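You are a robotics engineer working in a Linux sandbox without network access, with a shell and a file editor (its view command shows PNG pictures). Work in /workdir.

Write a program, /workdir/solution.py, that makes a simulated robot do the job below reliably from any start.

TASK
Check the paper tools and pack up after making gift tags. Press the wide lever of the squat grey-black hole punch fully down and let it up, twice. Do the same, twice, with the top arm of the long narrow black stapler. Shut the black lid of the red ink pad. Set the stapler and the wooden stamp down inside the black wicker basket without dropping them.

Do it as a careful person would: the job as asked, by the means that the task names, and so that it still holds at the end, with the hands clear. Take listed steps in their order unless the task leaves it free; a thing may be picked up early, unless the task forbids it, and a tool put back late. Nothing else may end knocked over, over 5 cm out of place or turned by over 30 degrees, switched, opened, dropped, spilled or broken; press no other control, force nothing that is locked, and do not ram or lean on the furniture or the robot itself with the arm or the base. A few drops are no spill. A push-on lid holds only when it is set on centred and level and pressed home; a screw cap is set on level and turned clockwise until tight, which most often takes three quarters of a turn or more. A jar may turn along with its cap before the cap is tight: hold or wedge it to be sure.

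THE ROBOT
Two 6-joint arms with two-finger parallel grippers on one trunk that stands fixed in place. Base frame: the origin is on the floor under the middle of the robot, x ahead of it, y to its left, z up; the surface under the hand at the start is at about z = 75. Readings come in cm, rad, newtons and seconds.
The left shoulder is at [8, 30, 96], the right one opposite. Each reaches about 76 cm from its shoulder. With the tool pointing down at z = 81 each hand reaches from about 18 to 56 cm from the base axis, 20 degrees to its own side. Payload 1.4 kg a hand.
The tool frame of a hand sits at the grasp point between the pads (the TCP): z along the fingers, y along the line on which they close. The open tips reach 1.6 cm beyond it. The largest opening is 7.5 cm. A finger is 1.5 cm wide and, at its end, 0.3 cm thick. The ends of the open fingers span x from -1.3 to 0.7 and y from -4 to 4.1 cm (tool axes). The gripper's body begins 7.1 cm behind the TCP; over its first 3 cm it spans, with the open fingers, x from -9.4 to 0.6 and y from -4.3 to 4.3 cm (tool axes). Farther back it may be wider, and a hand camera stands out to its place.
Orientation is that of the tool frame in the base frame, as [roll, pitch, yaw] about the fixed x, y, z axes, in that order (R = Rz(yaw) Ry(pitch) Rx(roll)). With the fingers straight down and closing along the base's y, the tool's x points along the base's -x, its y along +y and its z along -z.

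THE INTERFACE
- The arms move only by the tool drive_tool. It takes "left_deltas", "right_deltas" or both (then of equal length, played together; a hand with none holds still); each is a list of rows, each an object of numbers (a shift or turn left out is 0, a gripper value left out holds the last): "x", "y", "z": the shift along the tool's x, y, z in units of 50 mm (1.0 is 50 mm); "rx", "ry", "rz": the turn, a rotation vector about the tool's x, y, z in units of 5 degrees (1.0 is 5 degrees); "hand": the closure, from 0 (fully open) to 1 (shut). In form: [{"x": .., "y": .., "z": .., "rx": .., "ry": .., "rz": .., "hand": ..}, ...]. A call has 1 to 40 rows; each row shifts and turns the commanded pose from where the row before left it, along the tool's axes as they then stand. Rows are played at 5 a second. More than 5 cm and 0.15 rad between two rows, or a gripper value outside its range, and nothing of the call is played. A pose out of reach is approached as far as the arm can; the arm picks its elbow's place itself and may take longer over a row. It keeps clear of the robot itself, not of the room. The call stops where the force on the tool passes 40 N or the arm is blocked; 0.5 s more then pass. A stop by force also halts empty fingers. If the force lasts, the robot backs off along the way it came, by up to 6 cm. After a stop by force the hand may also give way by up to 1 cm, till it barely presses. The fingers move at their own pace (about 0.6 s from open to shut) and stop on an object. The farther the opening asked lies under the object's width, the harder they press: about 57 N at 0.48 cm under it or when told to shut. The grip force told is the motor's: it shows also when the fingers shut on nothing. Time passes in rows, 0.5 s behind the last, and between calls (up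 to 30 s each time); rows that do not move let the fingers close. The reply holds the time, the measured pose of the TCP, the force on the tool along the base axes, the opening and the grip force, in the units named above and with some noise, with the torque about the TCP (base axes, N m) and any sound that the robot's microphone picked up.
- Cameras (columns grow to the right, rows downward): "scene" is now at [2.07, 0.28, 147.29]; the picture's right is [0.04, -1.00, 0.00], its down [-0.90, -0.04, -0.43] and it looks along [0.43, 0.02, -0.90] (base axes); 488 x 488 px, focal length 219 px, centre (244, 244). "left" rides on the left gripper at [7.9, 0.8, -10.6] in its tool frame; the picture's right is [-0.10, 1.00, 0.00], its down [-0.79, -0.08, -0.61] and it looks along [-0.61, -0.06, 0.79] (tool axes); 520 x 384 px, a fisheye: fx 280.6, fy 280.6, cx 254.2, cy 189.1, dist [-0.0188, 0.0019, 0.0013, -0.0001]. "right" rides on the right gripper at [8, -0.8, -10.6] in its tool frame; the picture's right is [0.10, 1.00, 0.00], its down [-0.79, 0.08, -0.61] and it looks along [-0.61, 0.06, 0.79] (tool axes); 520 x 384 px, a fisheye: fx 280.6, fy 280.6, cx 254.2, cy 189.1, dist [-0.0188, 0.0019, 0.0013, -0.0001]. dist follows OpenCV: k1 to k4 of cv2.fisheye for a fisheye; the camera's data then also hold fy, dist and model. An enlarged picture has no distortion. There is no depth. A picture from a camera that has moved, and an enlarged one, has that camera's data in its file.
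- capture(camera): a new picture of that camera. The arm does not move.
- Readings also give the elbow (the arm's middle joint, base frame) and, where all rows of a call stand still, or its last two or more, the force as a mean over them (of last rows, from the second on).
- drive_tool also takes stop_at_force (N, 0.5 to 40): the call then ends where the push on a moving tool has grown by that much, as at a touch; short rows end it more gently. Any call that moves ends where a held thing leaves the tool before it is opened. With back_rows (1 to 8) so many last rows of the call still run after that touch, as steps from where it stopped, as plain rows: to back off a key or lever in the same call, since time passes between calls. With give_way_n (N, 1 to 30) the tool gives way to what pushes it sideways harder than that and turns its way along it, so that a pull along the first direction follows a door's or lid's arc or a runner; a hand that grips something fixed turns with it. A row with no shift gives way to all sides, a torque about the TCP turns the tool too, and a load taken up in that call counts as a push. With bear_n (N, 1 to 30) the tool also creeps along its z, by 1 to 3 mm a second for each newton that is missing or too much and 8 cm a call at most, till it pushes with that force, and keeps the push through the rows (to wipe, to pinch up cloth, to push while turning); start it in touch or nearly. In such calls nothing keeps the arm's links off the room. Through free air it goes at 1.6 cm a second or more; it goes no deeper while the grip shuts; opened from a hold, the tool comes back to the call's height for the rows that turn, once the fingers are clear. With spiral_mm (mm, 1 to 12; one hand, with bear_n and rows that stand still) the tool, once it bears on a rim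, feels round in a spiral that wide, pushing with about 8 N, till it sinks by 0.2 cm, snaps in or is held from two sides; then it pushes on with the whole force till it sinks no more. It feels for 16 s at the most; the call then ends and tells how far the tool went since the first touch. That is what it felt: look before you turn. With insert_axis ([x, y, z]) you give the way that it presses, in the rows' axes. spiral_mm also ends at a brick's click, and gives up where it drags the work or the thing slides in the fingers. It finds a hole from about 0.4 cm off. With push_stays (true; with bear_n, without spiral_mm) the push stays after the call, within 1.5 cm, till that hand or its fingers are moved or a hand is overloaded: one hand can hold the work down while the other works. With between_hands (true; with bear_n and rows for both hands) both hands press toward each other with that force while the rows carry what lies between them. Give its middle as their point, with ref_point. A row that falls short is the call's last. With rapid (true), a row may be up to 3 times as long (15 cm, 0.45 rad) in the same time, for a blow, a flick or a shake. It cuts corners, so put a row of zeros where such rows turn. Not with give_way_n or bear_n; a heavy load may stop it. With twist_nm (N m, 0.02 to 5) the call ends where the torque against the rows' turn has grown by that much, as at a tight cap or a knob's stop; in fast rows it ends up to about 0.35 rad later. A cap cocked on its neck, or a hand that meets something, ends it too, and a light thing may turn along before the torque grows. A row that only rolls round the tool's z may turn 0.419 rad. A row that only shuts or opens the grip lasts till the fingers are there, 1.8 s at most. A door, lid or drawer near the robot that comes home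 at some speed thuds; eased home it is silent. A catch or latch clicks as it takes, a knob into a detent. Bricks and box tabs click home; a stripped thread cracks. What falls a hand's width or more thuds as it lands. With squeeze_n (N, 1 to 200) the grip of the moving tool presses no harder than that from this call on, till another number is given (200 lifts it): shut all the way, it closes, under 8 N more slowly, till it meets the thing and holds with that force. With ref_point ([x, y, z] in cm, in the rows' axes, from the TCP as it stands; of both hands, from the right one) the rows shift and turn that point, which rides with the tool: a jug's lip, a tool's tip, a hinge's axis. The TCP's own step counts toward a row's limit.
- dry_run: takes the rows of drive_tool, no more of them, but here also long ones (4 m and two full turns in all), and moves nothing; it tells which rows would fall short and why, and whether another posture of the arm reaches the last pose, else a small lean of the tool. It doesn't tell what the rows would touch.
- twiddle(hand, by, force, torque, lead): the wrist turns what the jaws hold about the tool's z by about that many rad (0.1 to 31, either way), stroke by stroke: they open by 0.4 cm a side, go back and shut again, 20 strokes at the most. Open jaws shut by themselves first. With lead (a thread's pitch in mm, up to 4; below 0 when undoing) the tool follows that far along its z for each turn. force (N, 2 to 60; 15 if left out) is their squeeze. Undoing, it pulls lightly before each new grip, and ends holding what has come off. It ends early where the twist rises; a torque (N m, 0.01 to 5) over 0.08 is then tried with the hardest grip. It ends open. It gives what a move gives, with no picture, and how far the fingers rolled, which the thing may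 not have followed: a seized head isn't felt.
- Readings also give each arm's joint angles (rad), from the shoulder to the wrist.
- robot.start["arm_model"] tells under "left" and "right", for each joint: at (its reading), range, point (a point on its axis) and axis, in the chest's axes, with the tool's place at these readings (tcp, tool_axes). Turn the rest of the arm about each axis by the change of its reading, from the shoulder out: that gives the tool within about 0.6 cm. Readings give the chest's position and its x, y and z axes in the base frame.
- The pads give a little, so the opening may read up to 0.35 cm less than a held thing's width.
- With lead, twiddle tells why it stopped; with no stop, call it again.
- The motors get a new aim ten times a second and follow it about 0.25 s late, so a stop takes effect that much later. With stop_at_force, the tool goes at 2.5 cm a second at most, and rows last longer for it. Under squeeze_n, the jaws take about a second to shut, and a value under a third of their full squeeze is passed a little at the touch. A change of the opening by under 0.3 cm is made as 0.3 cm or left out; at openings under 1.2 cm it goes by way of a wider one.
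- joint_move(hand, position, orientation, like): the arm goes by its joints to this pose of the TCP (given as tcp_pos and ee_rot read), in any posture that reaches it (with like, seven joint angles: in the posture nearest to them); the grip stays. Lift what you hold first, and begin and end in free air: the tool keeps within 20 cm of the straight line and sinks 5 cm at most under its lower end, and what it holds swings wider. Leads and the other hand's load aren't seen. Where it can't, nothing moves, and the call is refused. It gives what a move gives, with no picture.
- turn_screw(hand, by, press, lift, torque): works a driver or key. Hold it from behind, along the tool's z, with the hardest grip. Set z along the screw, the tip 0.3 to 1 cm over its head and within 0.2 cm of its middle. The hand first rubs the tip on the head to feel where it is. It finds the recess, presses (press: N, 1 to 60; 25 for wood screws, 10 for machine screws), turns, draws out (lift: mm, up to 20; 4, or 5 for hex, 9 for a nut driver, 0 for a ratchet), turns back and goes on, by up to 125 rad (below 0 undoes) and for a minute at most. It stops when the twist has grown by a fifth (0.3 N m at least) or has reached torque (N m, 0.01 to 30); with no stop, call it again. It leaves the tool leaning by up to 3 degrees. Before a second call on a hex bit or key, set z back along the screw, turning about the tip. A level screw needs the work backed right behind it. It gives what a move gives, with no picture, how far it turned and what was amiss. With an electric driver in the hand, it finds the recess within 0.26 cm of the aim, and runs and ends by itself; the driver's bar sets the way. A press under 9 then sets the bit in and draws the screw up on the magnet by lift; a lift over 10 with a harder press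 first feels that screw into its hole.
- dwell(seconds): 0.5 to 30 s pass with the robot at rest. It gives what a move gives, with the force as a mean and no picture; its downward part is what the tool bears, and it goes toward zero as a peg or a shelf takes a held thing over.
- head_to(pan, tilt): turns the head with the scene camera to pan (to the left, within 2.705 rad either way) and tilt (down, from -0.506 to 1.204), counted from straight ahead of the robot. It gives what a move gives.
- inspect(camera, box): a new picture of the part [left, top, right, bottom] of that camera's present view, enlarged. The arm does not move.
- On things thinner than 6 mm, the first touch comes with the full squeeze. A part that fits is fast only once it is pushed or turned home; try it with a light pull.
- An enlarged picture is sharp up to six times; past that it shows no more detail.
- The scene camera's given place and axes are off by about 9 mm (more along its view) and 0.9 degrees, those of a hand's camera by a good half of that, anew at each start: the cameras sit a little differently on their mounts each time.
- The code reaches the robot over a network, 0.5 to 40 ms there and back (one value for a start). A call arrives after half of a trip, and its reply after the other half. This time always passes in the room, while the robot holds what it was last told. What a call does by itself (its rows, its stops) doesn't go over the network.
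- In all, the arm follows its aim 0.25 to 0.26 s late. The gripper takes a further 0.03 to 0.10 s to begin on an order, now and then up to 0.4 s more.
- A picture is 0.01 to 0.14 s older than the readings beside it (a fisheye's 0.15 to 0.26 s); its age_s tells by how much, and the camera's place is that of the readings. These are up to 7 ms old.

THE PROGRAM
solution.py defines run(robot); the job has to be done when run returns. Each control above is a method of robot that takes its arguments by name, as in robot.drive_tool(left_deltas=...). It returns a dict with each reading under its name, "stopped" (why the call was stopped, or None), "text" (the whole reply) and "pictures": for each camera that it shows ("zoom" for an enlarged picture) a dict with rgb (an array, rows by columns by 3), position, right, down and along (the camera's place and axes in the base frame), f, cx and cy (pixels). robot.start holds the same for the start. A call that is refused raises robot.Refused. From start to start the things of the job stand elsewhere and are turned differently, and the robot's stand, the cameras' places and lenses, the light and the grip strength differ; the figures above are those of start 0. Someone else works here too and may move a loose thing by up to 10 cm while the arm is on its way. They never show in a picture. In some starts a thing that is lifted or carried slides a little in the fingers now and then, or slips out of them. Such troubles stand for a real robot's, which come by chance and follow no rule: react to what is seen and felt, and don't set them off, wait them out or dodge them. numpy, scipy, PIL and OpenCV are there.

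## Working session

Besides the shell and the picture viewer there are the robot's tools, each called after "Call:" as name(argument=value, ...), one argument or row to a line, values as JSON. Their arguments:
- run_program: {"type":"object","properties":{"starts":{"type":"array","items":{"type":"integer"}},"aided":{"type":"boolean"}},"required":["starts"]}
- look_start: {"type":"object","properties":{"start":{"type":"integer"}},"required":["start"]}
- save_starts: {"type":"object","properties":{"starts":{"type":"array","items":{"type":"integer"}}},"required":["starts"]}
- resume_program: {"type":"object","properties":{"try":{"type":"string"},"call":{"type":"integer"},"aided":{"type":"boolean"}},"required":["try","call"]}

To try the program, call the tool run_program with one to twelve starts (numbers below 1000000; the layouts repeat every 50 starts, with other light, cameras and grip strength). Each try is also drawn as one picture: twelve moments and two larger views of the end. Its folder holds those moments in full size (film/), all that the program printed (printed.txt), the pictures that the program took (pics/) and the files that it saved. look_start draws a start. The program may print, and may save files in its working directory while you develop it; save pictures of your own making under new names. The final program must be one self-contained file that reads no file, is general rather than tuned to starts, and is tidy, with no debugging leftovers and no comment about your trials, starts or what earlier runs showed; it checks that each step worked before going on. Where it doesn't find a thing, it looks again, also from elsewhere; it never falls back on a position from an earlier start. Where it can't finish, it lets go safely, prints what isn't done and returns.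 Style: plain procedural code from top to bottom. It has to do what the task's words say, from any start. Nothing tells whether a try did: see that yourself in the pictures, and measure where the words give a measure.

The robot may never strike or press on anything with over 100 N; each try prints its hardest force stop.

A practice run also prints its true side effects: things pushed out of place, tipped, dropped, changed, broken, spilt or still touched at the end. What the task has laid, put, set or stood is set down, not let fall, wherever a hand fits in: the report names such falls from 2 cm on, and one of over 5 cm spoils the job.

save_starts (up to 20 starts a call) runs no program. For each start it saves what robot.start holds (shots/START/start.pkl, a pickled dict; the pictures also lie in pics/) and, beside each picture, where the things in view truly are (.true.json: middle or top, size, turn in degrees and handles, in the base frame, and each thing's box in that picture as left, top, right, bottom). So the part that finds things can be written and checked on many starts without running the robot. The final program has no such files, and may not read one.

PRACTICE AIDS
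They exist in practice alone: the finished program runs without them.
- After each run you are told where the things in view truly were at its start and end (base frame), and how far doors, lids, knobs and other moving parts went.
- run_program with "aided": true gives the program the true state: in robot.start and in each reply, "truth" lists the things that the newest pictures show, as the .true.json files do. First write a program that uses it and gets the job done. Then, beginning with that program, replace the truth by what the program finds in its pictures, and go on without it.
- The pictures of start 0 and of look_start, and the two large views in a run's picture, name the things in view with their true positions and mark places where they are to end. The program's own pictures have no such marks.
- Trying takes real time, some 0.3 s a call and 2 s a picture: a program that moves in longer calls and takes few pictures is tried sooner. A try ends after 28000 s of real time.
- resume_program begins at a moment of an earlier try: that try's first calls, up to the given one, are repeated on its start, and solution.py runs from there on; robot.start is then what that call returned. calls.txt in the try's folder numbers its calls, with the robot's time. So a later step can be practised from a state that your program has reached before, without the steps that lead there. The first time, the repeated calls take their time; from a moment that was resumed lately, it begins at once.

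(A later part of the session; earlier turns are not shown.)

```bash
cd /workdir; cat dev/p1_arm.py; cat dev/p3_plan.py
```

```text
"""Try the hole punch and the stapler, shut the ink pad, and pack the stapler and the stamp.

Things are found by fitting the outlines of simple solid models to the pictures: first
from the head, then from the working hand just before it touches them. Hand poses are
chosen among many candidates by reach and by clearance. Lengths are in cm.
"""
import cv2
import numpy as np
from scipy.ndimage import distance_transform_edt, map_coordinates
from scipy.spatial.transform import Rotation

PUNCH, STAPLER, PAD, STAMP, BASKET = "hole punch", "stapler", "ink pad", "stamp", "basket"
HANDS = ("left", "right")
TABLE = 75.0
UP = np.array([0.0, 0.0, 1.0])

# The arms. Joints are taken as: swing, shoulder, elbow, wrist pitch, wrist yaw, roll.
SWING_AXIS = {"left": np.array([6.0, 30.0, 96.0]), "right": np.array([6.0, -30.0, 96.0])}
SHOULDER_OUT, UPPER_ARM, FOREARM, WRIST, ELBOW_ZERO = 2.0, 26.4, 25.22, 7.4, 0.2401
WRIST_TO_TCP = np.array([4.41, 0.0, 16.62])
JOINT_LOW = np.array([-2.5, -1.53, ELBOW_ZERO, -1.53, -1.53, -2.05])
JOINT_HIGH = np.array([2.5, 2.05, 3.05, 1.53, 1.53, 2.05])
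JOINT_STIFFNESS = np.array([80.0, 80.0, 80.0, 11.0, 10.0, 10.0])  # N m / rad
FINGERTIP = np.array([0.0, 0.0, 1.6])
CAMERA = np.array([8.0, 0.0, -10.6])
WIDE_OPEN = 7.5
NO_LOAD = np.zeros((0, 4))
STILL = {"z": 0.0}


# ---------------------------------------------------------------- geometry

def turn(vector):
    """Rotation matrices from rotation vectors."""
    vector = np.asarray(vector, float)
    return Rotation.from_rotvec(vector.reshape(-1, 3)).as_matrix().reshape(vector.shape + (3,))


def about(axis, angle):
    """Rotation matrices about the x, y or z axis (0, 1, 2)."""
    return turn(np.multiply.outer(angle, np.eye(3)[axis]))


def turn_between(first, second):
    """The rotation vector, in the axes of first, that leads to second."""
    return Rotation.from_matrix(first.T @ second).as_rotvec()


def unit(vector):
    return vector / np.linalg.norm(vector, axis=-1, keepdims=True)


def ramp(value, zero_at, one_at):
    return np.clip((value - zero_at) / (one_at - zero_at), 0, 1)


def grid(*axes):
    """All combinations of the given values, one to a row."""
    return np.stack(np.meshgrid(*axes, indexing="ij"), -1).reshape(-1, len(axes)).astype(float)


def attitude(heading, pitch, lean):
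    """Tool orientation: fingers pitched from straight down toward the heading, then leant sideways."""
    return about(2, heading) @ about(0, lean) @ about(1, np.pi - np.asarray(pitch))


def bearing(hand, point):
    """The direction in which the arm sees a point."""
    offset = np.asarray(point)[..., :2] - SWING_AXIS[hand][:2]
    return np.arctan2(offset[..., 1], offset[..., 0])


def joints_for(hand, pos, rot):
    """Joint angles for tool poses; poses out of reach get a nearly straight elbow."""
    wrist = pos - rot @ WRIST_TO_TCP
    swing = bearing(hand, wrist)
    local = about(2, -swing) @ rot
    yaw = np.arcsin(np.clip(local[..., 1, 2], -1, 1))
    slope = np.arctan2(local[..., 0, 2], local[..., 2, 2]) % (2 * np.pi)
    roll = np.arctan2(local[..., 1, 0], local[..., 1, 1])
    offset = wrist - SWING_AXIS[hand]
    out = np.hypot(offset[..., 0], offset[..., 1]) - SHOULDER_OUT - WRIST * np.sin(slope)
    up = offset[..., 2] - WRIST * np.cos(slope)
    cosine = (out ** 2 + up ** 2 - UPPER_ARM ** 2 - FOREARM ** 2) / (2 * UPPER_ARM * FOREARM)
    bend = np.arccos(np.clip(cosine, -1, np.cos(0.1)))
    shoulder = np.arctan2(out, up) - np.arctan2(FOREARM * np.sin(bend), UPPER_ARM + FOREARM * np.cos(bend))
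    elbow = bend + ELBOW_ZERO
    return np.stack([swing, shoulder, elbow, slope - shoulder - elbow, yaw, roll], -1)


def links_for(hand, joints):
    """The elbow, the wrist's pitch axis, the wrist's centre and the wrist's axes."""
    swing, shoulder, elbow, pitch = np.moveaxis(joints[..., :4], -1, 0)
    plane = about(2, swing)
    at_elbow = SWING_AXIS[hand] + SHOULDER_OUT * plane[..., 0] + UPPER_ARM * (plane @ about(1, shoulder))[..., 2]
    at_pitch = at_elbow + FOREARM * (plane @ about(1, shoulder + elbow - ELBOW_ZERO))[..., 2]
    axes = plane @ about(1, shoulder + elbow + pitch)
    return at_elbow, at_pitch, at_pitch + WRIST * axes[..., 2], axes


def pose_for(hand, joints):
    """Tool poses for joint angles."""
    _, _, wrist, axes = links_for(hand, joints)
    rot = axes @ about(0, -joints[..., 4]) @ about(2, joints[..., 5])
    return wrist + rot @ WRIST_TO_TCP, rot


def joint_room(joints):
    """The least angle that any joint has left to its end; a stretched elbow counts as an end."""
    room = np.minimum(joints - JOINT_LOW, JOINT_HIGH - joints)
    room[..., 2] = np.minimum((joints[..., 2] - ELBOW_ZERO - 0.08) / 2.5, room[..., 2])
    return room.min(-1)


def within_reach(hand, pos, rot):
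    """The nearest poses that the joints allow; the place goes before the orientation."""
    for _ in range(3):
        reached, rot = pose_for(hand, np.clip(joints_for(hand, pos, rot), JOINT_LOW, JOINT_HIGH))
    return reached, rot


def hand_points(width):
    """Balls (x, y, z, radius; tool axes) that fill a gripper opened to this width."""
    balls = []
    finger = [(1.4, 0.4, -0.4, 0.3), (0.0, 0.5, -1.8, 0.6), (-1.5, 0.5, -3.3, 1.1),
              (-3.0, 0.5, -5.2, 1.9), (-4.6, 0.5, -8.8, 2.8), (-6.8, 0.5, -9.0, 2.8)]
    for z, near, far, thick in finger:
        for x in np.linspace(near, far, int((near - far) / 2.5) + 2):
            outer = thick * (1 - 0.4 * (near - x) / (near - far))
            balls += [(x, side * (width / 2 + outer - 0.2), z, 0.2) for side in (1, -1)]
    balls += [(x, y, -8.3, 1.3) for x in (-0.4, -4.4, -8.4) for y in (-3.3, 0, 3.3)]
    balls += [(-4.4, 0, -11.5, 3.2), (-4.4, 0, -15, 3.2), (-8.5, 0, -11, 1.8)]
    balls += [(x, 0, -11.9, 1.1) for x in (1, 3.5, 6)] + [(8.7, y, -11.5, 1.7) for y in (-0.7, 0.7)]
    return np.array(balls)


def arm_points(hand, pos, rot, balls):
    """Centres and radii of the given tool balls and of the arm's links, for many poses."""
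    elbow, pitch, wrist, axes = links_for(hand, joints_for(hand, pos, rot))
    links = [elbow + (pitch - elbow) * share for share in np.linspace(0, 1, 7)]
    links += [wrist, wrist - 5.5 * axes[..., 0], (wrist + pitch) / 2]
    centres = np.concatenate([pos[:, None] + balls[:, :3] @ rot.transpose(0, 2, 1), np.stack(links, 1)], 1)
    return centres, np.r_[balls[:, 3], 5.0, [3.6] * 5, 4.2, 4.0, 4.0, 4.0]


# ---------------------------------------------------------------- moving

def pose_of(job, hand):
    """The tool's pose as last read."""
    reading = job["reading"]
    return np.array(reading[hand + "_tcp_pos"]), Rotation.from_euler("xyz", reading[hand + "_ee_rot"]).as_matrix()


def lag_of(job, hand):
    """How far the command lies beyond the tool."""
    return job["aim"][hand][0] - pose_of(job, hand)[0]


def opening_of(job, hand):
    return job["reading"][hand + "_gripper_width"]


def told(job, words):
    """Whether the robot's last reply holds these words."""
    return words in job["reading"]["text"]


def drive(job, hand, rows, **options):
    """Play rows on one arm. False if the robot ended them early."""
    for first in range(0, len(rows), 40):
        job["reading"] = job["robot"].drive_tool(**{hand + "_deltas": rows[first:first + 40]}, **options)
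        if job["reading"]["stopped"] or told(job, "out of reach"):
            job["aim"][hand] = pose_of(job, hand)
            return False
    return True


def in_steps(poses, pace):
    """The poses with as many in between as keep each step under pace cm and 0.1 rad."""
    steps = poses[:1]
    for (pos, rot), (next_pos, next_rot) in zip(poses, poses[1:]):
        spin = turn_between(rot, next_rot)
        count = int(max(np.linalg.norm(next_pos - pos) / pace, np.linalg.norm(spin) / 0.1)) + 1
        steps += [(pos + (next_pos - pos) * k / count, rot @ turn(spin * k / count)) for k in range(1, count + 1)]
    return steps


def follow(job, hand, poses, pace=2.5):
    """Lead the commanded pose through the given poses, as far as they are in reach, pace cm to a row."""
    places, rots = zip(*in_steps([job["aim"][hand], *poses], pace)[1:])
    path = in_steps([job["aim"][hand], *zip(*within_reach(hand, np.array(places), np.array(rots)))], 4.0)
    rows = []
    for (pos, rot), (next_pos, next_rot) in zip(path, path[1:]):
        values = np.r_[(next_pos - pos) @ rot, np.degrees(turn_between(rot, next_rot))] / 5
        rows.append(dict(zip(("x", "y", "z", "rx", "ry", "rz"), values.tolist())))
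    job["aim"][hand] = path[-1]
    return drive(job, hand, rows + [STILL])


def settle(job, hand, pos, tolerance=0.2):
    """Make up for sag and friction until the tool reads as being at pos."""
    for _ in range(3):
        miss = pos - pose_of(job, hand)[0]
        if np.linalg.norm(miss) < tolerance:
            break
        aim_pos, aim_rot = job["aim"][hand]
        follow(job, hand, [(aim_pos + 0.7 * np.clip(miss, -1, 1), aim_rot)], pace=0.4)


def set_opening(job, hand, width):
    drive(job, hand, [{"hand": float(np.clip(1 - width / WIDE_OPEN, 0, 1))}, STILL])


def pushing_aim(hand, pos, rot, force):
    """The command under which the springy arm, held at this pose, pushes down with this force."""
    joints = joints_for(hand, pos, rot)
    nudged_pos, nudged_rot = pose_for(hand, joints + 1e-4 * np.vstack([np.zeros(6), np.eye(6)]))
    height = (nudged_pos + nudged_rot @ FINGERTIP)[:, 2] / 100
    torque = -force * (height[1:] - height[0]) / 1e-4
    return pose_for(hand, joints + torque / JOINT_STIFFNESS)


def tip_height(job, hand):
    pos, rot = pose_of(job, hand)
    return (pos + rot @ FINGERTIP)[2]

# ---------------------------------------------------------------- room to move

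OUT_OF_QUESTION = 100.0  # poses that cost this much are out of reach or run into something


def box_distance(points, low, high):
    beyond = np.maximum(low - points, points - high)
    return np.linalg.norm(np.maximum(beyond, 0), axis=-1) + np.minimum(beyond.max(-1), 0)


def basket_depth(basket, points):
    """How far points lie inside the outer face of the basket's wall."""
    local = (points - basket["pos"]) @ basket["rot"]
    half = BASKET_FOOT + (BASKET_RIM - BASKET_FOOT) * ramp(local[..., 2:], 0, BASKET_HEIGHT) - 2
    return 2 - box_distance(local[..., :2], -half, half)


def distance_to(thing, points):
    local = (points - thing["pos"]) @ thing["rot"]
    if thing["name"] != BASKET:
        return np.min([box_distance(local, part.min(0), part.max(0)) for part in thing["shape"]], 0)
    aside, above = np.abs(basket_depth(thing, points) - 0.6) - 0.6, local[..., 2] - BASKET_HEIGHT
    wall = np.where(above > 0, np.hypot(np.maximum(aside, 0), above), aside)
    handle = np.hypot(np.abs(local[..., 0]) - 17.8, np.hypot(local[..., 1], np.maximum(above, 0)) - 5.3) - 0.6
    return np.minimum(wall, np.maximum(handle, -above))


def all_but(job, name):
    return [thing for thing in job["things"].values() if thing["name"] != name]


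def clutter_distance(job, points):
    return map_coordinates(job["clutter"], np.moveaxis(points - ROOM_ORIGIN, -1, 0), order=1, mode="nearest")


def crowding(job, hand, pos, rot, things, width, load=NO_LOAD, margin=0.0):
    """The cost of tool poses for coming near things, clutter or the table."""
    centres, radii = arm_points(hand, pos, rot, np.vstack([load, hand_points(width)]))
    doubt = np.minimum(0.06 * np.linalg.norm(centres - pos[:, None], axis=-1), 1.0)
    gaps = np.full(doubt.shape, 9.0)
    for thing in things:
        near = np.linalg.norm(centres - middle_of(thing), axis=-1) < (34 if thing["name"] == BASKET else 17)
        gaps[near] = np.minimum(gaps[near], distance_to(thing, centres[near]))
    gaps -= radii
    height = (centres[..., 2] - TABLE - radii - doubt)[:, len(load):].min(1)
    clutter = (clutter_distance(job, centres) - radii - doubt).min(1)
    return (3 * np.maximum(2 + margin - (gaps - doubt).min(1), 0) ** 2 + 8 * np.maximum(1 - height, 0) ** 2
            + 1.5 * np.clip(2 + margin - clutter, 0, 6) ** 2 + OUT_OF_QUESTION * ((gaps.min(1) < 0.1) | (height < 0)))


def strain(job, hand, pos, rot, *surroundings):
    """The cost of tool poses: for joints near their ends, and for crowding."""
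    room = joint_room(joints_for(hand, pos, rot))
    cost = 5 * ramp(room, 0.2, 0.02) ** 2 + OUT_OF_QUESTION * (room < 0.02) * (1.02 - room)
    cost[room > 0] += crowding(job, hand, pos[room > 0], rot[room > 0], *surroundings)
    return cost


def raised(hand, pos, rot, lifts):
    """Poses above the given one, pitched or drawn in no more than the joints demand."""
    pitch, back = grid(np.radians(np.arange(0, 61, 3)), np.arange(0, 15, 1.5)).T
    outward = about(2, bearing(hand, pos))[:, 0]
    rots = turn(pitch[:, None] * np.cross(outward, UP)) @ rot
    places = pos + np.multiply.outer(lifts, UP)[:, None] - back[:, None] * outward
    wanted = np.clip(joint_room(joints_for(hand, pos[None], rot[None]))[0], 0.02, 0.08)
    room = joint_room(joints_for(hand, places, np.broadcast_to(rots, places.shape + (3,))))
    best = (6 * pitch + 0.7 * back + 300 * np.maximum(wanted - room, 0)).argmin(1)
    return places[np.arange(len(lifts)), best], rots[best]


def swing(hand, first, last):
    """Poses from first to last with the joints turning evenly, and without a dip on the way."""
    ends = joints_for(hand, np.array([first[0], last[0]]), np.array([first[1], last[1]]))
    count = int(max(np.linalg.norm(last[0] - first[0]) / 2.5, np.abs(ends[1] - ends[0]).max() / 0.1)) + 2
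    pos, rot = pose_for(hand, np.linspace(ends[0], ends[1], count))
    pos[:, 2] = np.maximum(pos[:, 2], np.linspace(first[0][2], last[0][2], count))
    return pos, rot


def plan_route(job, hand, goal, things):
    """Up, across and down to the goal, no higher than needed. Gives the cost and the poses."""
    start, width, load = job["aim"][hand], opening_of(job, hand), job["load"][hand]
    routes = []
    for level in TABLE + np.arange(0, 38, 3):
        (up_pos, up_rot), (down_pos, down_rot) = (
            raised(hand, *end, np.linspace(0, level - end[0][2], int((level - end[0][2]) / 3) + 2)
                   if level > end[0][2] else np.zeros(1)) for end in (start, goal))
        across = swing(hand, (up_pos[-1], up_rot[-1]), (down_pos[-1], down_rot[-1]))
        pos, rot = within_reach(hand, np.concatenate([up_pos[1:], across[0][1:], down_pos[-2::-1]]),
                                np.concatenate([up_rot[1:], across[1][1:], down_rot[-2::-1]]))
        length = np.linalg.norm(np.diff(np.vstack([start[0], pos]), axis=0), axis=1).sum()
        margin = min(0.25 * np.linalg.norm(goal[0] - start[0]), 2.5)
        cost = (0.4 * crowding(job, hand, pos, rot, things, width, load).sum()
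                + 0.5 * crowding(job, hand, across[0] - 0.5 * margin * UP, across[1], things, width, load, margin).max())
        routes.append((cost + 0.15 * length, list(zip(pos, rot))))
    return min(routes, key=lambda route: route[0])


# ---------------------------------------------------------------- choosing poses

# For each lever: where to press, a point on its axis, and how far it turns about y.
LEVERS = {PUNCH: (np.array([3.5, 0, 7.15]), np.array([-2.9, 0, 3.4]), np.radians(16)),
          STAPLER: (np.array([-4.3, 0, 5.9]), np.array([5.85, 0, 2.4]), np.radians(-9))}


def plan_look(job, hand, thing, rot):
    """A pose close to the thing from which the hand's camera sees it whole, away from where it failed to."""
    back, aside, away, up = grid([-2, 0, 2, 4], [-4, 0, 4], np.arange(5, 19, 1.5), [0, 3, 6]).T
    pos = middle_of(thing) + np.c_[-back, aside, -away] @ rot.T + up[:, None] * UP
    corners = np.vstack([part[::5] for part in parts_of(thing)])
    rays = corners - (pos + rot @ CAMERA)[:, None]
    slope = -(rays @ rot[:, 0]) / (rays @ rot[:, 2])
    unseen = (slope < 0.08) | (slope > 1.4)
    for other in all_but(job, thing["name"]):
        unseen |= (distance_to(other, corners - np.multiply.outer(np.arange(0.2, 1, 0.15), rays)) < 0.3).any(0)
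    cost = strain(job, hand, pos, np.tile(rot, (len(pos), 1, 1)), all_but(job, None), WIDE_OPEN, NO_LOAD, 1.5)
    cost += 25 * unseen.mean(1) + 0.6 * np.linalg.norm(pos - middle_of(thing), axis=1) + 0.4 * np.abs(aside)
    for tried in job["poor_looks"]:
        cost += 10 * ramp(np.linalg.norm(pos - tried, axis=1), 7, 0)
    return pos[cost.argmin()], rot


def plan_press(job, hand, name):
    """How to stand the shut fingers on a lever: under the wrist, so that the push goes straight down."""
    thing = job["things"][name]
    grip, axis, angle = LEVERS[name]
    top, bottom = (thing["pos"] + thing["rot"] @ (axis + about(1, a) @ (grip - axis)) for a in (0.0, angle))
    heading, pitch, lean = np.radians(grid(np.arange(-90, 91, 15), np.arange(-10, 46, 3), np.arange(-30, 31, 6))).T
    rot = attitude(bearing(hand, top) + heading, pitch, lean)
    pos = bottom - rot @ FINGERTIP
    wrist = links_for(hand, joints_for(hand, pos, rot))[1]
    cost = 0.04 * ((wrist - bottom)[:, :2] ** 2).sum(1) + np.abs(heading) + 4 * (1 + rot[:, 2, 2])
    cost += np.maximum(*(strain(job, hand, pos + lift * UP, rot, all_but(job, name), 0.0) for lift in (0, 4)))
    return {"cost": cost.min(), "hand": hand, "rot": rot[cost.argmin()], "thing": thing, "top": top, "bottom": bottom}


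def plan_lid(job, hand, name):
    """A sweep of the shut fingers: down behind the lid, up to its edge, and round with it until it is shut."""
    pad = job["things"][name]
    angles = np.r_[pad["lid"], pad["lid"], np.linspace(pad["lid"], 0, 13)]
    side, heading, first, last = grid([-2, 0, 2], np.radians(np.arange(-45, 46, 15)),
                                      np.radians(np.arange(0, 61, 5)), np.radians(np.arange(0, 46, 5))).T[..., None]
    pitch = last + (first - last) * angles / max(pad["lid"], 0.01)
    rot = attitude(np.arctan2(pad["rot"][1, 0], pad["rot"][0, 0]) + heading + 0 * pitch, pitch, 0 * pitch)
    lid, fingers = pad["rot"] @ about(1, angles), rot[..., 2]
    edge = pad["pos"] + pad["rot"] @ LID_HINGE + lid @ [-LID_LENGTH, 0, LID_THICK] + side[..., None] * pad["rot"][:, 1]
    steep = np.cos(pitch)[..., None]
    on_edge = (fingers * lid[..., 2]).sum(-1, keepdims=True) > 0
    pos = edge + np.where(on_edge, np.maximum(1.7 / steep, 2.2) * fingers, 2.2 * lid[..., 0])
    pos -= rot @ (FINGERTIP + [0.4, 0, 0])
    pos[:, :2] += 2.0 * ramp(pad["lid"], 0.6, 1.3) / steep[:, :2] * (pad["rot"][:, 0] - 0.08 * UP)
    pos[:, 0] -= 4.5 * fingers[:, 0]
    some = [0, 1, 2, 5, 8, 11, 14]
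    cost = strain(job, hand, pos[:, some].reshape(-1, 3), rot[:, some].reshape(-1, 3, 3), all_but(job, name), 0.0)
    cost = cost.reshape(len(pos), -1).max(1) + (0.3 * np.abs(side) + 2 * np.abs(heading) + 6 * first + 4 * last)[:, 0]
    best = cost.argmin()
    return {"cost": cost[best], "hand": hand, "rot": rot[best, 0], "sweep": list(zip(pos[best], rot[best]))}


def load_of(thing, pos, rot):
    """Balls, in tool axes, on the corners and edges of a held thing."""
    boxes = [grid(np.linspace(low[0], high[0], int((high[0] - low[0]) / 3.5) + 2), *zip(low[1:], high[1:]))
             for low, high in ((part.min(0), part.max(0)) for part in thing["shape"][::2])]
    points = (np.vstack(boxes) @ thing["rot"].T + thing["pos"] - pos) @ rot
    return np.c_[points, np.zeros(len(points))]


def plan_grasps(job, hand, thing):
    """The best grasp for each pitch of the fingers: the stapler across its arm, the stamp by its knob."""
    upright = is_upright(thing)
    if thing["name"] == STAPLER:
        point, width = (np.array([0.3, 0, 4.5]), 3.5) if upright else (np.array([1.0, 0, 2.7]), 5.3)
    else:
        point, width = KNOB, 2.9
    point = thing["pos"] + thing["rot"] @ point
    if thing["name"] == STAMP and upright:
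        headings, leans, lean_cost = bearing(hand, point) + np.radians(np.arange(-90, 91, 15)), np.arange(-40, 41, 10), 12
    else:
        length = thing["rot"][:, 0 if thing["name"] == STAPLER else 2]
        headings, leans, lean_cost = np.arctan2(length[1], length[0]) + [0, np.pi], np.arange(-24, 25, 4), 120
    heading, pitch, lean, depth, spare = grid(headings, np.radians(np.arange(-40, 66, 5)), np.radians(leans),
                                              [-1.2, -0.4, 0.4], [2.0, 3.4]).T
    rot = attitude(heading, pitch, lean)
    pos = point - np.einsum("nij,nj->ni", rot, np.c_[0.4 * depth - 0.35, 0 * depth, depth])
    cost = lean_cost * lean ** 2 + 2 * pitch ** 2 + 1.5 * (3.4 - spare)
    cost += 3 * (depth + (1.2 if thing["name"] == STAPLER else 0.6)) ** 2
    openings = np.minimum(width + spare, WIDE_OPEN)
    for opening in np.unique(openings):
        these = np.flatnonzero(openings == opening)
        cost[these] += np.maximum(*(strain(job, hand, pos[these] - back * rot[these, :, 2], rot[these],
                                           all_but(job, thing["name"]), opening) for back in (0, 3.5)))
    best = [np.flatnonzero(pitch == value)[cost[pitch == value].argmin()] for value in np.unique(pitch)]
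    return [{"cost": cost[i], "hand": hand, "pos": pos[i], "rot": rot[i], "opening": openings[i], "width": width}
            for i in sorted(best, key=lambda i: cost[i]) if cost[i] < OUT_OF_QUESTION]


def plan_placings(job, thing, grasp, spots, spot_cost, count):
    """The best few ways to set the grasped thing down on one of the spots, the way down included."""
    hand, middle, others = grasp["hand"], middle_of(thing), all_but(job, thing["name"])
    index, yaw = grid(np.arange(len(spots)), np.radians(np.arange(0, 360, 15))).T
    index, spin = index.astype(int), about(2, yaw)
    shifts = spots[index] - [middle[0], middle[1], thing["pos"][2] - thing["rest"]]
    pos, rot = middle + shifts + spin @ (grasp["pos"] - middle), spin @ grasp["rot"]
    load, opening = load_of(thing, grasp["pos"], grasp["rot"]), grasp["width"] + 2
    liking = spot_cost(spots[index], spin @ thing["rot"])
    cost = liking + strain(job, hand, pos, rot, others, opening, load, 1.0)
    placings = []
    for i in np.argsort(cost)[:4 * count]:
        column = raised(hand, pos[i], rot[i], np.arange(3, 19 if spots[0, 2] > TABLE else 7, 3.0))
        way_down = strain(job, hand, *column, others, opening, load, 1.0).max()
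        placings.append({"cost": max(cost[i], liking[i] + way_down), "pos": pos[i], "rot": rot[i],
                         "thing": resting_at(shifted(thing, *shifts[i, :2], yaw[i]), spots[0, 2])})
    return sorted(placings, key=lambda placing: placing["cost"])[:count]


def plan_into_basket(job, thing, grasp):
    """Where in the basket to set the thing; the first thing goes toward one end, to leave room."""
    basket = job["things"][BASKET]
    spots = grid(np.arange(-12, 12.1, 2), np.arange(-6, 6.1, 2), [BASKET_FLOOR]) @ basket["rot"].T + basket["pos"]
    spots[:, 2] = TABLE + BASKET_FLOOR

    def spot_cost(places, _):
        return 4 * ramp(np.abs((places - basket["pos"]) @ basket["rot"][:, 0]), 6, 0) * (not job["packed"])

    return plan_placings(job, thing, grasp, spots, spot_cost, 2)[0]


def plan_onto_table(job, thing, grasp, count):
    """Free places on the table from which the arm on the basket's side can take the thing with ease."""
    basket = job["things"][BASKET]
    packer = min(HANDS, key=lambda hand: np.linalg.norm(basket["pos"] - SWING_AXIS[hand]))
    spots = grid(np.arange(28, 70, 2.5), np.arange(-30, 31, 2.5), [TABLE])
    spots = spots[(table_room(job, spots) > 4) & (basket_depth(basket, spots) < -5)]
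    corners = np.vstack(thing["shape"])[::4]

    def spot_cost(places, rots):
        offset = (places - SWING_AXIS[packer])[:, :2]
        askew = 1 - (unit(offset) * rots[:, :2, 0]).sum(1) ** 2
        edge = table_room(job, places[:, None] + corners @ rots.transpose(0, 2, 1)).min(1)
        return (0.03 * np.maximum(np.linalg.norm(offset, axis=1) - 42, 0) ** 2 + 3 * np.maximum(4 - edge, 0) ** 2
                + 6 * askew * (thing["name"] == STAPLER) + 6 * ramp(distance_to(basket, places + 12 * UP), 11, 3))

    return plan_placings(job, thing, grasp, spots, spot_cost, count)


def plan_direct(job, thing, hands):
    """The best grasp and placing that take the thing straight into the basket."""
    best = {"cost": np.inf}
    for hand in hands:
        for grasp in plan_grasps(job, hand, thing)[:10]:
            if grasp["cost"] < best["cost"]:
                placing = plan_into_basket(job, thing, grasp)
                if grasp["cost"] + placing["cost"] < best["cost"]:
                    best = dict(grasp, cost=grasp["cost"] + placing["cost"], placing=placing, to_basket=True)
    return best


def plan_carry(job, hand, name):
    """Straight into the basket if that is easy, else first to a better place on the table."""
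    thing = job["things"][name]
    best = plan_direct(job, thing, [hand])
    for grasp in plan_grasps(job, hand, thing)[:2]:
        if grasp["cost"] + 12 < best["cost"]:
            for placing in plan_onto_table(job, thing, grasp, 2):
                cost = grasp["cost"] + placing["cost"] + 6
                if cost < best["cost"]:
                    cost += plan_direct(job, placing["thing"], HANDS)["cost"]
                if cost < best["cost"]:
                    best = dict(grasp, cost=cost, placing=placing, to_basket=False)
    return best
```

```bash
cd /workdir; cat dev/p4_job.py; cat dev/hook.py; cat dev/sum.sh; cat dev/t13.py
```

```text
# ---------------------------------------------------------------- getting about

HEAD_POSES = [(0.15, 0.95), (0.4, 0.9), (-0.2, 1.0)]


def travel(job, hand, goal):
    """Take the tool to a pose, round or over what is in the way. False if it was stopped."""
    return follow(job, hand, plan_route(job, hand, goal, all_but(job, None))[1])


def rise(job, hand, height):
    return follow(job, hand, zip(*raised(hand, *job["aim"][hand], np.linspace(0, height, 6)[1:])), pace=1.5)


def resting_pose(hand):
    """High up and to the side, out of the head's view of the table."""
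    side = 1 if hand == "left" else -1
    return np.array([29.0, side * 49.0, TABLE + 26]), attitude(side * np.radians(40), np.radians(12), 0.0)


def withdraw(job):
    for hand in HANDS:
        for _ in range(3):
            if np.linalg.norm(pose_of(job, hand)[0] - resting_pose(hand)[0]) < 5:
                break
            if not travel(job, hand, resting_pose(hand)):
                rise(job, hand, 5)


def aim_head(job, pan, tilt):
    job["reading"] = job["robot"].head_to(pan=pan, tilt=tilt)
    job["head_picture"] = job["robot"].capture(camera="scene")["pictures"]["scene"]


def get_ready(job):
    """Lift both hands clear of everything, swing them aside, and find the table."""
    for hand in HANDS:
        pos, rot = resting_pose(hand)
        rise(job, hand, max(pos[2] - job["aim"][hand][0][2], 0.1))
        follow(job, hand, zip(*swing(hand, job["aim"][hand], (pos, rot))))
        set_opening(job, hand, WIDE_OPEN)
        hand_view(job, hand)
    aim_head(job, *HEAD_POSES[0])
    map_table(job)


def survey(job, *needed):
    """Take the hands out of the way and look over the table, with the head turned other ways
    if a needed thing doesn't show. True if all of them were found."""
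    withdraw(job)
    for head_pose in HEAD_POSES[1:] + HEAD_POSES[:1]:
        map_clutter(job, locate(job, [name for name in SHAPES if name not in job["packed"]]))
        if all(name in job["things"] for name in needed):
            return True
        aim_head(job, *head_pose)
    return False


def approach(job, name, planner):
    """Plan the work on a thing, bring the better placed hand close, and plan again from what
    its camera sees. Gives the plan, or None if the thing isn't there or can't be reached."""
    plan = min((planner(job, hand, name) for hand in HANDS), key=lambda plan: plan["cost"])
    for looks_left in (2, 1, 0):
        if plan["cost"] >= OUT_OF_QUESTION:
            return None
        hand, expected = plan["hand"], job["things"][name]
        look_pos, look_rot = plan_look(job, hand, expected, plan["rot"])
        set_opening(job, hand, WIDE_OPEN)
        seen = travel(job, hand, (look_pos, look_rot)) and sight_from_hand(job, hand, expected)
        if not seen:
            job["poor_looks"].append(look_pos)
            return None
        miss = np.linalg.norm(middle_of(seen) - middle_of(expected))
        if looks_left == 2 and look_rot[2, 2] < -0.9 and miss < (2 if job["head_misses"] else 4):
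            align_head(job, expected, seen)
        job["things"][name] = seen
        plan = planner(job, hand, name)
        if plan["cost"] < OUT_OF_QUESTION and (
                not looks_left or miss < 1.5 and np.linalg.norm(turn_between(look_rot, plan["rot"])) < 0.45):
            return plan
    return None


# ---------------------------------------------------------------- the levers and the lid

def press_once(job, plan):
    """Press a lever, harder step by step, past its knock at the end stop or until it sinks no
    further, and let it up. True if it went right down."""
    hand, rot = plan["hand"], plan["rot"]
    top, bottom = plan["top"] - rot @ FINGERTIP, plan["bottom"] - rot @ FINGERTIP
    settle(job, hand, top + 1.5 * UP)
    if not still_there(job, hand, plan["thing"]):
        return False
    lag = lag_of(job, hand) * [0.5, 0.5, 0]
    follow(job, hand, [(top + lag, rot)], pace=0.5)
    heights, knocked = [np.inf], False
    for force in (12, 19, 24, 28, 32, 36, 40, 44):
        ran = follow(job, hand, [pushing_aim(hand, bottom + lag, rot, force)], pace=0.5)
        heights.append(tip_height(job, hand) - plan["bottom"][2])
        at_end = knocked or not ran or force > 30 and heights[-2] - heights[-1] < 0.12
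        knocked = knocked or told(job, "thud")
        if at_end or heights[-1] < -1.7:
            break
    follow(job, hand, [(bottom + lag, rot)] * ran + [(top + lag + 2.5 * UP, rot)], pace=0.6)
    return min(heights) > -1.7 and (knocked or at_end and min(heights) < -0.3)


def work_lever(job, name):
    """Press a lever fully down and let it up, twice."""
    presses = 0
    for _ in range(5):
        plan = survey(job, name) and approach(job, name, plan_press)
        if plan:
            hand, rot = plan["hand"], plan["rot"]
            set_opening(job, hand, 0.0)
            if travel(job, hand, (plan["top"] - rot @ FINGERTIP + 2 * UP, rot)):
                while presses < 2 and press_once(job, plan):
                    presses += 1
        if presses == 2:
            return True
    return False


def sweep_lid(job, plan):
    """Draw the lid down with the shut fingers and press it home. True if it clicked."""
    hand, (above, behind, *sweep) = plan["hand"], plan["sweep"]
    set_opening(job, hand, 0.0)
    if not travel(job, hand, above):
        return False
    settle(job, hand, above[0], 0.3)
    if not still_there(job, hand, job["things"][PAD]):
        return False
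    follow(job, hand, [(behind[0] + 0.7 * lag_of(job, hand), behind[1])], pace=0.6)
    settle(job, hand, behind[0], 0.3)
    lag = 0.5 * lag_of(job, hand)
    ran = follow(job, hand, [(pos + lag, rot) for pos, rot in sweep], pace=0.6)
    clicked, (pos, rot) = told(job, "click"), sweep[-1]
    for force in (8, 16, 24):
        if ran and (force == 8 or not clicked):
            ran = follow(job, hand, [pushing_aim(hand, pos + lag, rot, force)], pace=0.5)
            clicked = clicked or told(job, "click")
    if ran:
        follow(job, hand, [(pos + lag, rot)], pace=0.6)
    rise(job, hand, 4)
    job["things"][PAD] = with_lid(job["things"][PAD], 0.0)
    return clicked


def shut_lid(job, name):
    """Shut the pad. It has to look shut, and to have clicked or have been pressed once more."""
    sweeps, clicked = 0, False
    for _ in range(6):
        if survey(job, name):
            score, pad = inspected(job, job["things"][name], all_but(job, name))
            if score > 0.5:
                job["things"][name] = pad
            if job["things"][name]["lid"] < 0.2 and (clicked or sweeps > 1):
                return True
            plan = approach(job, name, plan_lid)
            if plan:
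                clicked = sweep_lid(job, plan)
                sweeps += 1
    return False


# ---------------------------------------------------------------- packing

def holding(job, grasp):
    return abs(opening_of(job, grasp["hand"]) - grasp["width"]) < 0.9


def let_go(job, hand):
    """Open the fingers a little and take them up and away."""
    set_opening(job, hand, min(opening_of(job, hand) + 2.4, WIDE_OPEN))
    job["load"][hand] = NO_LOAD
    pos, rot = job["aim"][hand]
    follow(job, hand, [(pos - 1.5 * rot[:, 2] + 2.5 * UP, rot)], pace=0.8)


def pick_up(job, name, plan):
    """Grip the thing and lift it a little. Gives the thing as it stood and the grasp as made, or None."""
    hand, pos, rot = plan["hand"], plan["pos"], plan["rot"]
    set_opening(job, hand, plan["opening"])
    ready = pos - 3.5 * rot[:, 2] + 1.0 * UP
    if not travel(job, hand, (ready, rot)):
        return None
    settle(job, hand, ready)
    if not still_there(job, hand, job["things"][name]):
        return None
    if follow(job, hand, [(pos + 0.6 * lag_of(job, hand), rot)], pace=0.7):
        settle(job, hand, pos)
        drive(job, hand, [{"hand": 1.0}, STILL, STILL])
        if holding(job, plan):
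            grasp = dict(plan, pos=pose_of(job, hand)[0], rot=pose_of(job, hand)[1])
            thing = job["things"].pop(name)
            job["load"][hand] = load_of(thing, grasp["pos"], grasp["rot"])
            follow(job, hand, [(job["aim"][hand][0] + 4 * UP, rot)], pace=0.7)
            return thing, grasp
    let_go(job, hand)
    return None


def lower(job, hand, pos):
    """Lower a held thing in small steps until the hand no longer follows. True if that is near pos."""
    settle(job, hand, pos + 3 * UP, 0.3)
    heights = []
    for step in (2.2,) + (0.8,) * 9:
        aim_pos, aim_rot = job["aim"][hand]
        ran = follow(job, hand, [(aim_pos - step * UP, aim_rot)], pace=0.4)
        heights.append(pose_of(job, hand)[0][2])
        pushing = -lag_of(job, hand)[2]
        if not ran or pushing > 3 or len(heights) > 2 and heights[-3] - heights[-1] < 0.45:
            break
    follow(job, hand, [(job["aim"][hand][0] + 0.7 * max(pushing, 0) * UP, aim_rot)], pace=0.5)
    return np.linalg.norm(pose_of(job, hand)[0] - pos) < 4


def place_in_basket(job, thing, grasp):
    """Bring the thing over the basket, see that the basket is still there, and choose a place in it."""
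    hand, placing = grasp["hand"], plan_into_basket(job, thing, grasp)
    if placing["cost"] < OUT_OF_QUESTION:
        over = raised(hand, placing["pos"], placing["rot"], np.array([BASKET_HEIGHT + 4]))
        if travel(job, hand, (over[0][0], over[1][0])):
            locate(job, [BASKET])
            if BASKET in job["things"] or survey(job, BASKET):
                return plan_into_basket(job, thing, grasp)
    return None


def set_down(job, thing, grasp, to_basket):
    """Set the held thing down in the basket or on the table. True if it stands there, still held."""
    hand = grasp["hand"]
    placing = place_in_basket(job, thing, grasp) if to_basket else plan_onto_table(job, thing, grasp, 2)[0]
    if not (placing and placing["cost"] < OUT_OF_QUESTION and holding(job, grasp)
            and travel(job, hand, (placing["pos"] + 3 * UP, placing["rot"]))
            and lower(job, hand, placing["pos"]) and holding(job, grasp)):
        return False
    job["things"][thing["name"]] = placing["thing"]
    if to_basket:
        note_packed(job, placing["thing"])
    return True


def carry(job, name, plan):
    """Move the thing as planned, or failing that put it back on the table. Afterwards the hand is empty."""
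    lifted = pick_up(job, name, plan)
    if lifted:
        thing, grasp = lifted
        for to_basket in (plan["to_basket"], plan["to_basket"], False, False):
            if not holding(job, grasp) or set_down(job, thing, grasp, to_basket and BASKET in job["things"]):
                break
            rise(job, plan["hand"], 3)
        else:
            lower(job, plan["hand"], grasp["pos"])
        let_go(job, plan["hand"])


def pack(job, name):
    for _ in range(7):
        plan = survey(job, name, BASKET) and approach(job, name, plan_carry)
        if plan:
            carry(job, name, plan)
        if name in job["packed"]:
            return True
    return False


# ---------------------------------------------------------------- the job

def run(robot):
    job = {"robot": robot, "reading": robot.start, "things": {}, "packed": {}, "poor_looks": [],
           "load": {hand: NO_LOAD for hand in HANDS}, "mount": {hand: (0.2, np.zeros(3)) for hand in HANDS},
           "head_error": np.zeros(3), "head_misses": []}
    job["aim"] = {hand: pose_of(job, hand) for hand in HANDS}
    steps = [("press the hole punch twice", work_lever, PUNCH), ("press the stapler twice", work_lever, STAPLER),
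             ("shut the ink pad", shut_lid, PAD), ("set the stapler in the basket", pack, STAPLER),
             ("set the stamp in the basket", pack, STAMP)]
    get_ready(job)
    while steps and steps[0][1](job, steps[0][2]):
        steps.pop(0)
    withdraw(job)
    print("Not done: " + "; ".join(step[0] for step in steps) if steps else "All done.")

# ======== DEV HOOK
import pickle, time
TN={PUNCH:('hole punch',-90),STAPLER:('stapler',0),PAD:('ink pad',90),STAMP:('boo stamp',0),BASKET:('boo basket',0)}
D={'T':{},'log':[],'views':[],'job':None}
def say(*a):
    t=D['job']['reading'].get('t',0) if D['job'] else 0
    D['log'].append((f'{t:.0f} '+' '.join(str(x) for x in a)).replace('np.float64','').replace(', ',',').replace('.0,',',').replace('.0]',']').replace("'",''))
def rr(v,n=1): return np.round(np.asarray(v,float),n).tolist()
def terr(th):
    if th is None: return 'None'
    t=D['T'].get(TN[th['name']][0])
    y=np.degrees(np.arctan2(th['rot'][1,0],th['rot'][0,0]))
    if not t: return f"{th['name'][-5:]}@{rr(th['pos'][:2])}{y:.0f}"
    y=(y-t['yaw']-TN[th['name']][1]+180)%360-180
    if th['name'] in(STAMP,BASKET): y=(y+90)%180-90
    return f"{th['name'][-5:]}{rr(th['pos'][:2]-t['centre'][:2])}{y:.0f}"+('' if is_upright(th) else 'LYING')
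def now(k): return D['T'].get(k,{}).get('now')
class Spy:
    def __init__(s,r): s.r=r; s.start=r.start; s.Refused=r.Refused; s.n=0; s.note(r.start)
    def note(s,o):
        for t in o.get('truth') or []:
            old=D['T'].get(t['name'])
            if old and 'size' in t and 'tag' not in t['name'] and (np.linalg.norm(np.array(old['centre'])-t['centre'])>0.5 or abs(old.get('tilt',0)-t.get('tilt',0))>5) and not any(len(l) for l in D['job']['load'].values()):
                say('  MOVED',t['name'],old['centre'],old['yaw'],'->',t['centre'],t['yaw'],'tilt',t.get('tilt'),'call',s.n)
            D['T'][t['name']]=t
    def __getattr__(s,k):
        def f(**a):
            o=getattr(s.r,k)(**a); s.n+=1; s.note(o); D['n']=s.n
            if o.get('stopped') and 'as much as was asked' not in o['stopped']: say('  STOP',s.n,str(o['stopped'])[:230])
            for l in o.get('text','').split('\n'):
                if 'out of reach' in l or 'slip' in l or 'slid' in l: say('  REACH',s.n,l[:200])
                if any(w in l.lower() for w in('sound','heard','click','thud')): say('  SND',s.n,l[7:40])
            return o
        return f
def wrap(name,after=None,before=None):
    f=globals()[name]
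    def g(*a,**k):
        if before: before(*a,**k)
        r=f(*a,**k)
        if after: after(r,*a,**k)
        return r
    globals()[name]=g
def tilt(rot): return int(np.degrees(np.arccos(-rot[2,2])))
def keep(tag,view,things):
    im=view['rgb'][...,::-1].copy(); im[view['hidden']]=im[view['hidden']]*.7+40
    for th,col in things:
        if th is not None:
            for q in project(view,outline(th,view['position'],140)[0]): cv2.circle(im,tuple(np.clip(q,-999,999).astype(int).tolist()),1,col,-1)
    cv2.imwrite(f"v{D['n']:03d}_{tag}.jpg",im)
wrap('get_ready',before=lambda job:D.update(job=job),after=lambda r,job:say('mount',{h:(round(m[0],2),rr(m[1])) for h,m in job['mount'].items()}))
wrap('locate',lambda r,job,names:(say('locate',D['n'],' '.join(terr(job['things'].get(n)) for n in names)),keep('head',r,[(t,(0,0,255)) for t in job['things'].values()])))
wrap('hand_view',lambda r,job,h:D.update(hv=r,hvp=pose_of(job,h)))
wrap('fit_from_hand',lambda r,*a:D.update(fit=max(r,D.get('fit',(-9,)),key=lambda f:f[0])))
def _s(r,job,h,th):
    sc,f=D.pop('fit')
    say('sight',D['n'],h,terr(f),'z',round(f['pos'][2]-f['rest']-TABLE,1),round(sc,2),'mount',round(job['mount'][h][0],2)); keep('hand',D['hv'],[(th,(255,0,0)),(f,(0,0,255))])
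    pickle.dump(({k:D['hv'][k] for k in D['hv'] if k not in('cloth','wood','solid','dark','red','weave')},D['hvp'],th),open(f"s{D['n']:03d}.pkl",'wb'))
wrap('sight_from_hand',_s)
def _c(r,job,h,th):
    sc,ins,f,v=job['check']
    say('check',D['n'],r,terr(th),round(sc,2),round(ins,2),rr(f['pos']-th['pos'])[:2]); keep('chk',D['hv'],[(th,(255,0,0)),(f,(0,0,255))])
    pickle.dump(({k:D['hv'][k] for k in D['hv'] if k not in('cloth','wood','solid','dark','red','weave')},D['hvp'],th,D['T'].get(TN[th['name']][0])),open(f"c{D['n']:03d}.pkl",'wb'))
wrap('still_there',_c)
wrap('approach',lambda r,job,n,p:say('plan',D['n'],n,r and (r['hand'],round(r['cost'],1),tilt(r['rot']),r.get('to_basket',''))))
wrap('plan_route',lambda r,job,h,*a:say('  ROUTE',D['n'],h,round(r[0],1)) if r[0]>30 else None)
def _t(r,job,h):
    D.setdefault('pp',[]).append(f"{r-TABLE:.2f}/{job['reading'][h+'_ft_force'][2]:.0f}N/{max(now('hole punch lever') or 0,now('stapler arm') or 0)}")
wrap('tip_height',_t)
wrap('press_once',lambda r,job,p:say('press',r,round(p['bottom'][2]-TABLE,2),D.pop('pp',None),'up',now('hole punch lever'),now('stapler arm')))
wrap('sweep_lid',lambda r,job,p:say('lid',D['n'],r,now('ink pad lid'),D.pop('pp',None)))
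wrap('inspected',lambda r,*a:say('  insp',terr(r[1]),round(r[0],2),int(np.degrees(r[1].get('lid',0))) or ''))
wrap('pick_up',lambda r,job,n,p:say('pick',D['n'],n,bool(r),'w',opening_of(job,p['hand']),D['T'].get(TN[n][0],{}).get('centre'),D['T'].get(TN[n][0],{}).get('tilt')))
wrap('follow',lambda r,job,h,*a,**k:D.setdefault('zz',[]).append(f"{pose_of(job,h)[0][2]-job['aim'][h][0][2]:.1f}/{pose_of(job,h)[0][2]-TABLE:.1f}/{job['reading'][h+'_ft_force'][2]:.0f}N/{(D['T'].get(TN[D['nm']][0],{}).get('foot_top_z') or [0])[0]-75:.1f}") if D.get('nm') else None)
def _d(r,job,th,g,tb):
    n=th['name']; t=D['T'].get(TN[n][0],{})
    say('down',D['n'],r,tb,'F',rr(job['reading'][g['hand']+'_ft_force'],0),'w',opening_of(job,g['hand']),terr(job['things'].get(n)),t.get('foot_top_z'),t.get('tilt'),now('stapler arm'))
wrap('set_down',_d,lambda job,th,*a:D.update(held=th['name']))
wrap('lower',lambda r,job,h,p:(D.update(nm=None),say('   lower',r,rr(pose_of(job,h)[0]-p),D.pop('zz')[-6:])),lambda *a:D.update(nm=D['held']))
_run=run
def run(robot):
    t0=time.time()
    try: _run(Spy(robot))
    finally:
        say('end calls',D.get('n'),'wall',int(time.time()-t0)); open('log.txt','w').write('\n'.join(D['log'])+'\n')
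#!/bin/bash
# compact digest of run logs: sum.sh 013
for d in /workdir/runs/$1_start*; do echo "== ${d##*/} $(tail -1 $d/log.txt)"
grep -E "${2:-STOP|MOVED|ROUTE|None|False [0-9w]|LYING|pick|down|lower}" $d/log.txt | cut -c1-${3:-170}; done
# head fits on saved zooms of the first survey: t13.py thing [show]
exec(open('/workdir/dev/t12.py').read().split("if __name__")[0])
sys.path.insert(0,'/workdir/dev'); from sheet import sheet
TN={PUNCH:('hole punch',-90),STAPLER:('stapler',0),PAD:('ink pad',90),STAMP:('boo stamp',0),BASKET:('boo basket',0)}
def truth(s):
    T={}
    for f in glob.glob(f'/workdir/shots/{s%50}/pics/*.true.json'): T.update({t['name']:t for t in json.load(open(f))['things']})
    th={n:new_thing(n,*T[k]['centre'][:2],np.radians(T[k]['yaw']+o)) for n,(k,o) in TN.items()}
    th[PAD]['lid']=np.radians(100); return th
def cases(name):
    seen=set()
    for d in sorted(glob.glob('/workdir/runs/0[1-9][0-9]_start*')):
        s=int(d.split('start')[1])
        if s in seen or s%50>=30: continue
        T=truth(s)
        for p in sorted(glob.glob(d+'/pics/0[12]?_zoom.png'))[1:]:
            j=json.load(open(p.replace('.png','.json'))); v={k:(np.array(x) if isinstance(x,list) else x) for k,x in j.items()}
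            c=project(v,np.vstack(parts_of(T[name])))
            if c.min()>0 and c.max()<488 and np.abs((c.min(0)+c.max(0))/2-244).max()<70 and np.ptp(c,axis=0).max()>130:
                seen.add(s); yield s,load(p),T; break
def draw(v,b,tol=.25):
    pts,n=outline(b,v['position'],140); allowed=max(tol*b['slack']*pixels_per_cm(v,middle_of(b)),1.2)
    gaps,found,ins,_=edge_gaps(v,colour_of(v,b),pts,n,2*allowed)
    im=v['rgb'][...,::-1].copy()
    for q,gp,f in zip(project(v,pts),gaps,found): cv2.circle(im,tuple(q.astype(int).tolist()),3,(0,200,0) if f and abs(gp)<allowed else (255,0,0) if f else (0,0,255),-1)
    return im
if __name__=='__main__':
    name={'punch':PUNCH,'stapler':STAPLER,'pad':PAD,'stamp':STAMP,'basket':BASKET}[sys.argv[1]]; out=[]; ims=[]
    for s,v,T in cases(name):
        order=list(SHAPES); known=[refine(v,search_near(v,T[n],3,5))[0] for n in order[:order.index(name)] if n==PAD]
        v=without(v,known)
        f=fit_from_head(v,T[name],3,5); r=fit_from_head(v,shifted(f,0,0,np.pi),3,10)
        out.append(f"{s}:{merit(v,f):.2f}/{merit(v,f,.15):.2f}/{merit(v,r,.15):.2f}")
        ims.append((merit(v,f),draw(v,f),np.dstack([v[c]*255 for c in('weave' if name==BASKET else 'solid','dark','wood')]).astype(np.uint8)))
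    print(' '.join(out)); w=sorted(ims,key=lambda a:a[0])[:4]
    sheet([a[1] for a in w]+[a[2] for a in w],cols=4,w=350,h=350)
```

```bash
cd /workdir; ls runs | tr '\n' ' '; ls runs/017_start25/pics | head -40 | tr '\n' ' '; cat dev/t12.py; cat dev/sheet.py; cat dev/t11.py; ls shots | tr '\n' ' '; ls shots/54 shots/54/pics
```

```text
002_start1 004_start0 005_start0 006_start0 007_start0 007_start2 008_start1 008_start12 008_start17 008_start23 008_start3 008_start4 008_start6 008_start8 009_start0 009_start8 010_start8 011_start1 011_start17 011_start20 011_start26 011_start3 011_start4 012_start1 012_start20 012_start21 012_start26 012_start3 012_start4 013_start12 013_start14 013_start2 013_start20 013_start21 013_start22 013_start3 013_start6 014_start12 015_start0 016_start12 016_start14 016_start16 016_start18 016_start23 016_start24 016_start25 016_start7 017_start10 017_start11 017_start13 017_start15 017_start19 017_start25 017_start5 017_start9 000_left.json 000_left.png 000_right.json 000_right.png 000_scene.json 000_scene.png 006_left.json 006_left.png 012_right.json 012_right.png 014_scene.json 014_scene.png 015_zoom.json 015_zoom.png 016_zoom.json 016_zoom.png 017_zoom.json 017_zoom.png 018_zoom.json 018_zoom.png 019_zoom.json 019_zoom.png 021_zoom.json 021_zoom.png 022_zoom.json 022_zoom.png 023_zoom.json 023_zoom.png 024_zoom.json 024_zoom.png 025_zoom.json 025_zoom.png 027_zoom.json 027_zoom.png 028_zoom.json 028_zoom.png 033_right.json 033_right.png 040_right.json 040_right.png import sys,json,glob,re
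src=''.join(open(f'/workdir/dev/{f}.py').read()+'\n' for f in('p1_arm','p2_see','p3_plan'))
exec(src)
def load(p):
    j=json.load(open(p.replace('.png','.json'))); v={k:(np.array(x) if isinstance(x,list) else x) for k,x in j.items()}
    v['rgb']=cv2.imread(p)[...,::-1].copy(); v['hidden']=np.zeros(v['rgb'].shape[:2],bool); v.update(colour_maps(v['rgb'])); return v
if __name__=='__main__':
    v=load('/workdir/runs/013_start14/pics/016_zoom.png'); print([k for k in v])
    g=lambda m:np.dstack([m*255]*3).astype(np.uint8)
    b=new_thing(BASKET,60,25,0); b=refine(v,search_near(v,b,6,5))[0]; print(b['pos'],merit(v,b))
    pts,n=outline(b,v['position'],140); allowed=max(.25*2.5*pixels_per_cm(v,middle_of(b)),1.2)
    gaps,found,ins,_=edge_gaps(v,colour_of(v,b),pts,n,2*allowed)
    im=v['rgb'][...,::-1].copy()
    for q,gp,f in zip(project(v,pts),gaps,found): cv2.circle(im,tuple(q.astype(int).tolist()),2,(0,255,0) if f and abs(gp)<allowed else (255,0,0) if f else (0,0,255),-1)
    cv2.imwrite('/workdir/dev/v.png',np.hstack([im,g(v['weave'])])[60:430])
import sys,glob,cv2,numpy as np,os
def sheet(files,out='/workdir/dev/v.png',cols=3,w=488,h=None):
    ims=[]
    h=h or w
    for f in files:
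        im=cv2.imread(f) if isinstance(f,str) else f
        s=min(w/im.shape[1],h/im.shape[0]); im=cv2.resize(im,None,fx=s,fy=s,interpolation=cv2.INTER_AREA)
        c=np.zeros((h,w,3),np.uint8); c[:im.shape[0],:im.shape[1]]=im[:h,:w]
        if isinstance(f,str): cv2.putText(c,os.path.basename(f)[:-4],(3,14),0,0.5,(255,0,0),1)
        ims.append(c)
    while len(ims)%cols: ims.append(ims[0]*0)
    cv2.imwrite(out,np.vstack([np.hstack(ims[i:i+cols]) for i in range(0,len(ims),cols)]))
if __name__=='__main__':
    cols=int(os.environ.get('C',3)); w=int(os.environ.get('W',488)); h=int(os.environ.get('H',w))
    sheet(sys.argv[1:],cols=cols,w=w,h=h)
# regression: saved hand sights
exec(open('/workdir/dev/t7.py').read().split("if __name__")[0])
from sheet import sheet
import re
ims=[];seen=set();out=[]
for f in sorted(sum([glob.glob(f'/workdir/runs/{p}/s[0-9]*.pkl') for p in sys.argv[1:]],[])):
    v,(pos,rot),th=pickle.load(open(f,'rb')); v.update(colour_maps(v['rgb']))
    key=(f.split('/')[-2],th['name'],tilt(rot)//3)
    if key in seen: continue
    seen.add(key)
    th=dict(th,colours=COLOURS[th['name']],rest=th.get('rest',0.))
    sc,t=fit_from_hand(v,th,rot)
    out.append(f"{key[0][9:]} {th['name'][-5:]} {tilt(rot)} {(t['pos']-th['pos']).round(1)} {sc:.2f}".replace('  ',' '))
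    im=v['rgb'][...,::-1].copy()
    for q in project(v,outline(t,v['position'],140)[0]): cv2.circle(im,tuple(q.astype(int).tolist()),1,(0,0,255),-1)
    cv2.putText(im,f"{f[14:-4]} {sc:.2f}",(5,20),0,.7,(255,0,0),2); ims.append((sc,im))
print(' | '.join(out))
sheet([im for sc,im in sorted(ims,key=lambda a:a[0])[:8]],cols=4,w=400,h=296)
0 1 10 11 12 13 14 15 16 17 18 19 2 20 21 22 23 24 25 26 27 28 29 3 4 5 50 51 52 53 54 55 56 57 58 59 6 60 61 62 63 64 65 66 67 68 69 7 8 9 shots/54:
pics
start.pkl

shots/54/pics:
000_left.json
000_left.png
000_left.true.json
000_right.json
000_right.png
000_right.true.json
000_scene.json
000_scene.png
000_scene.true.json
```

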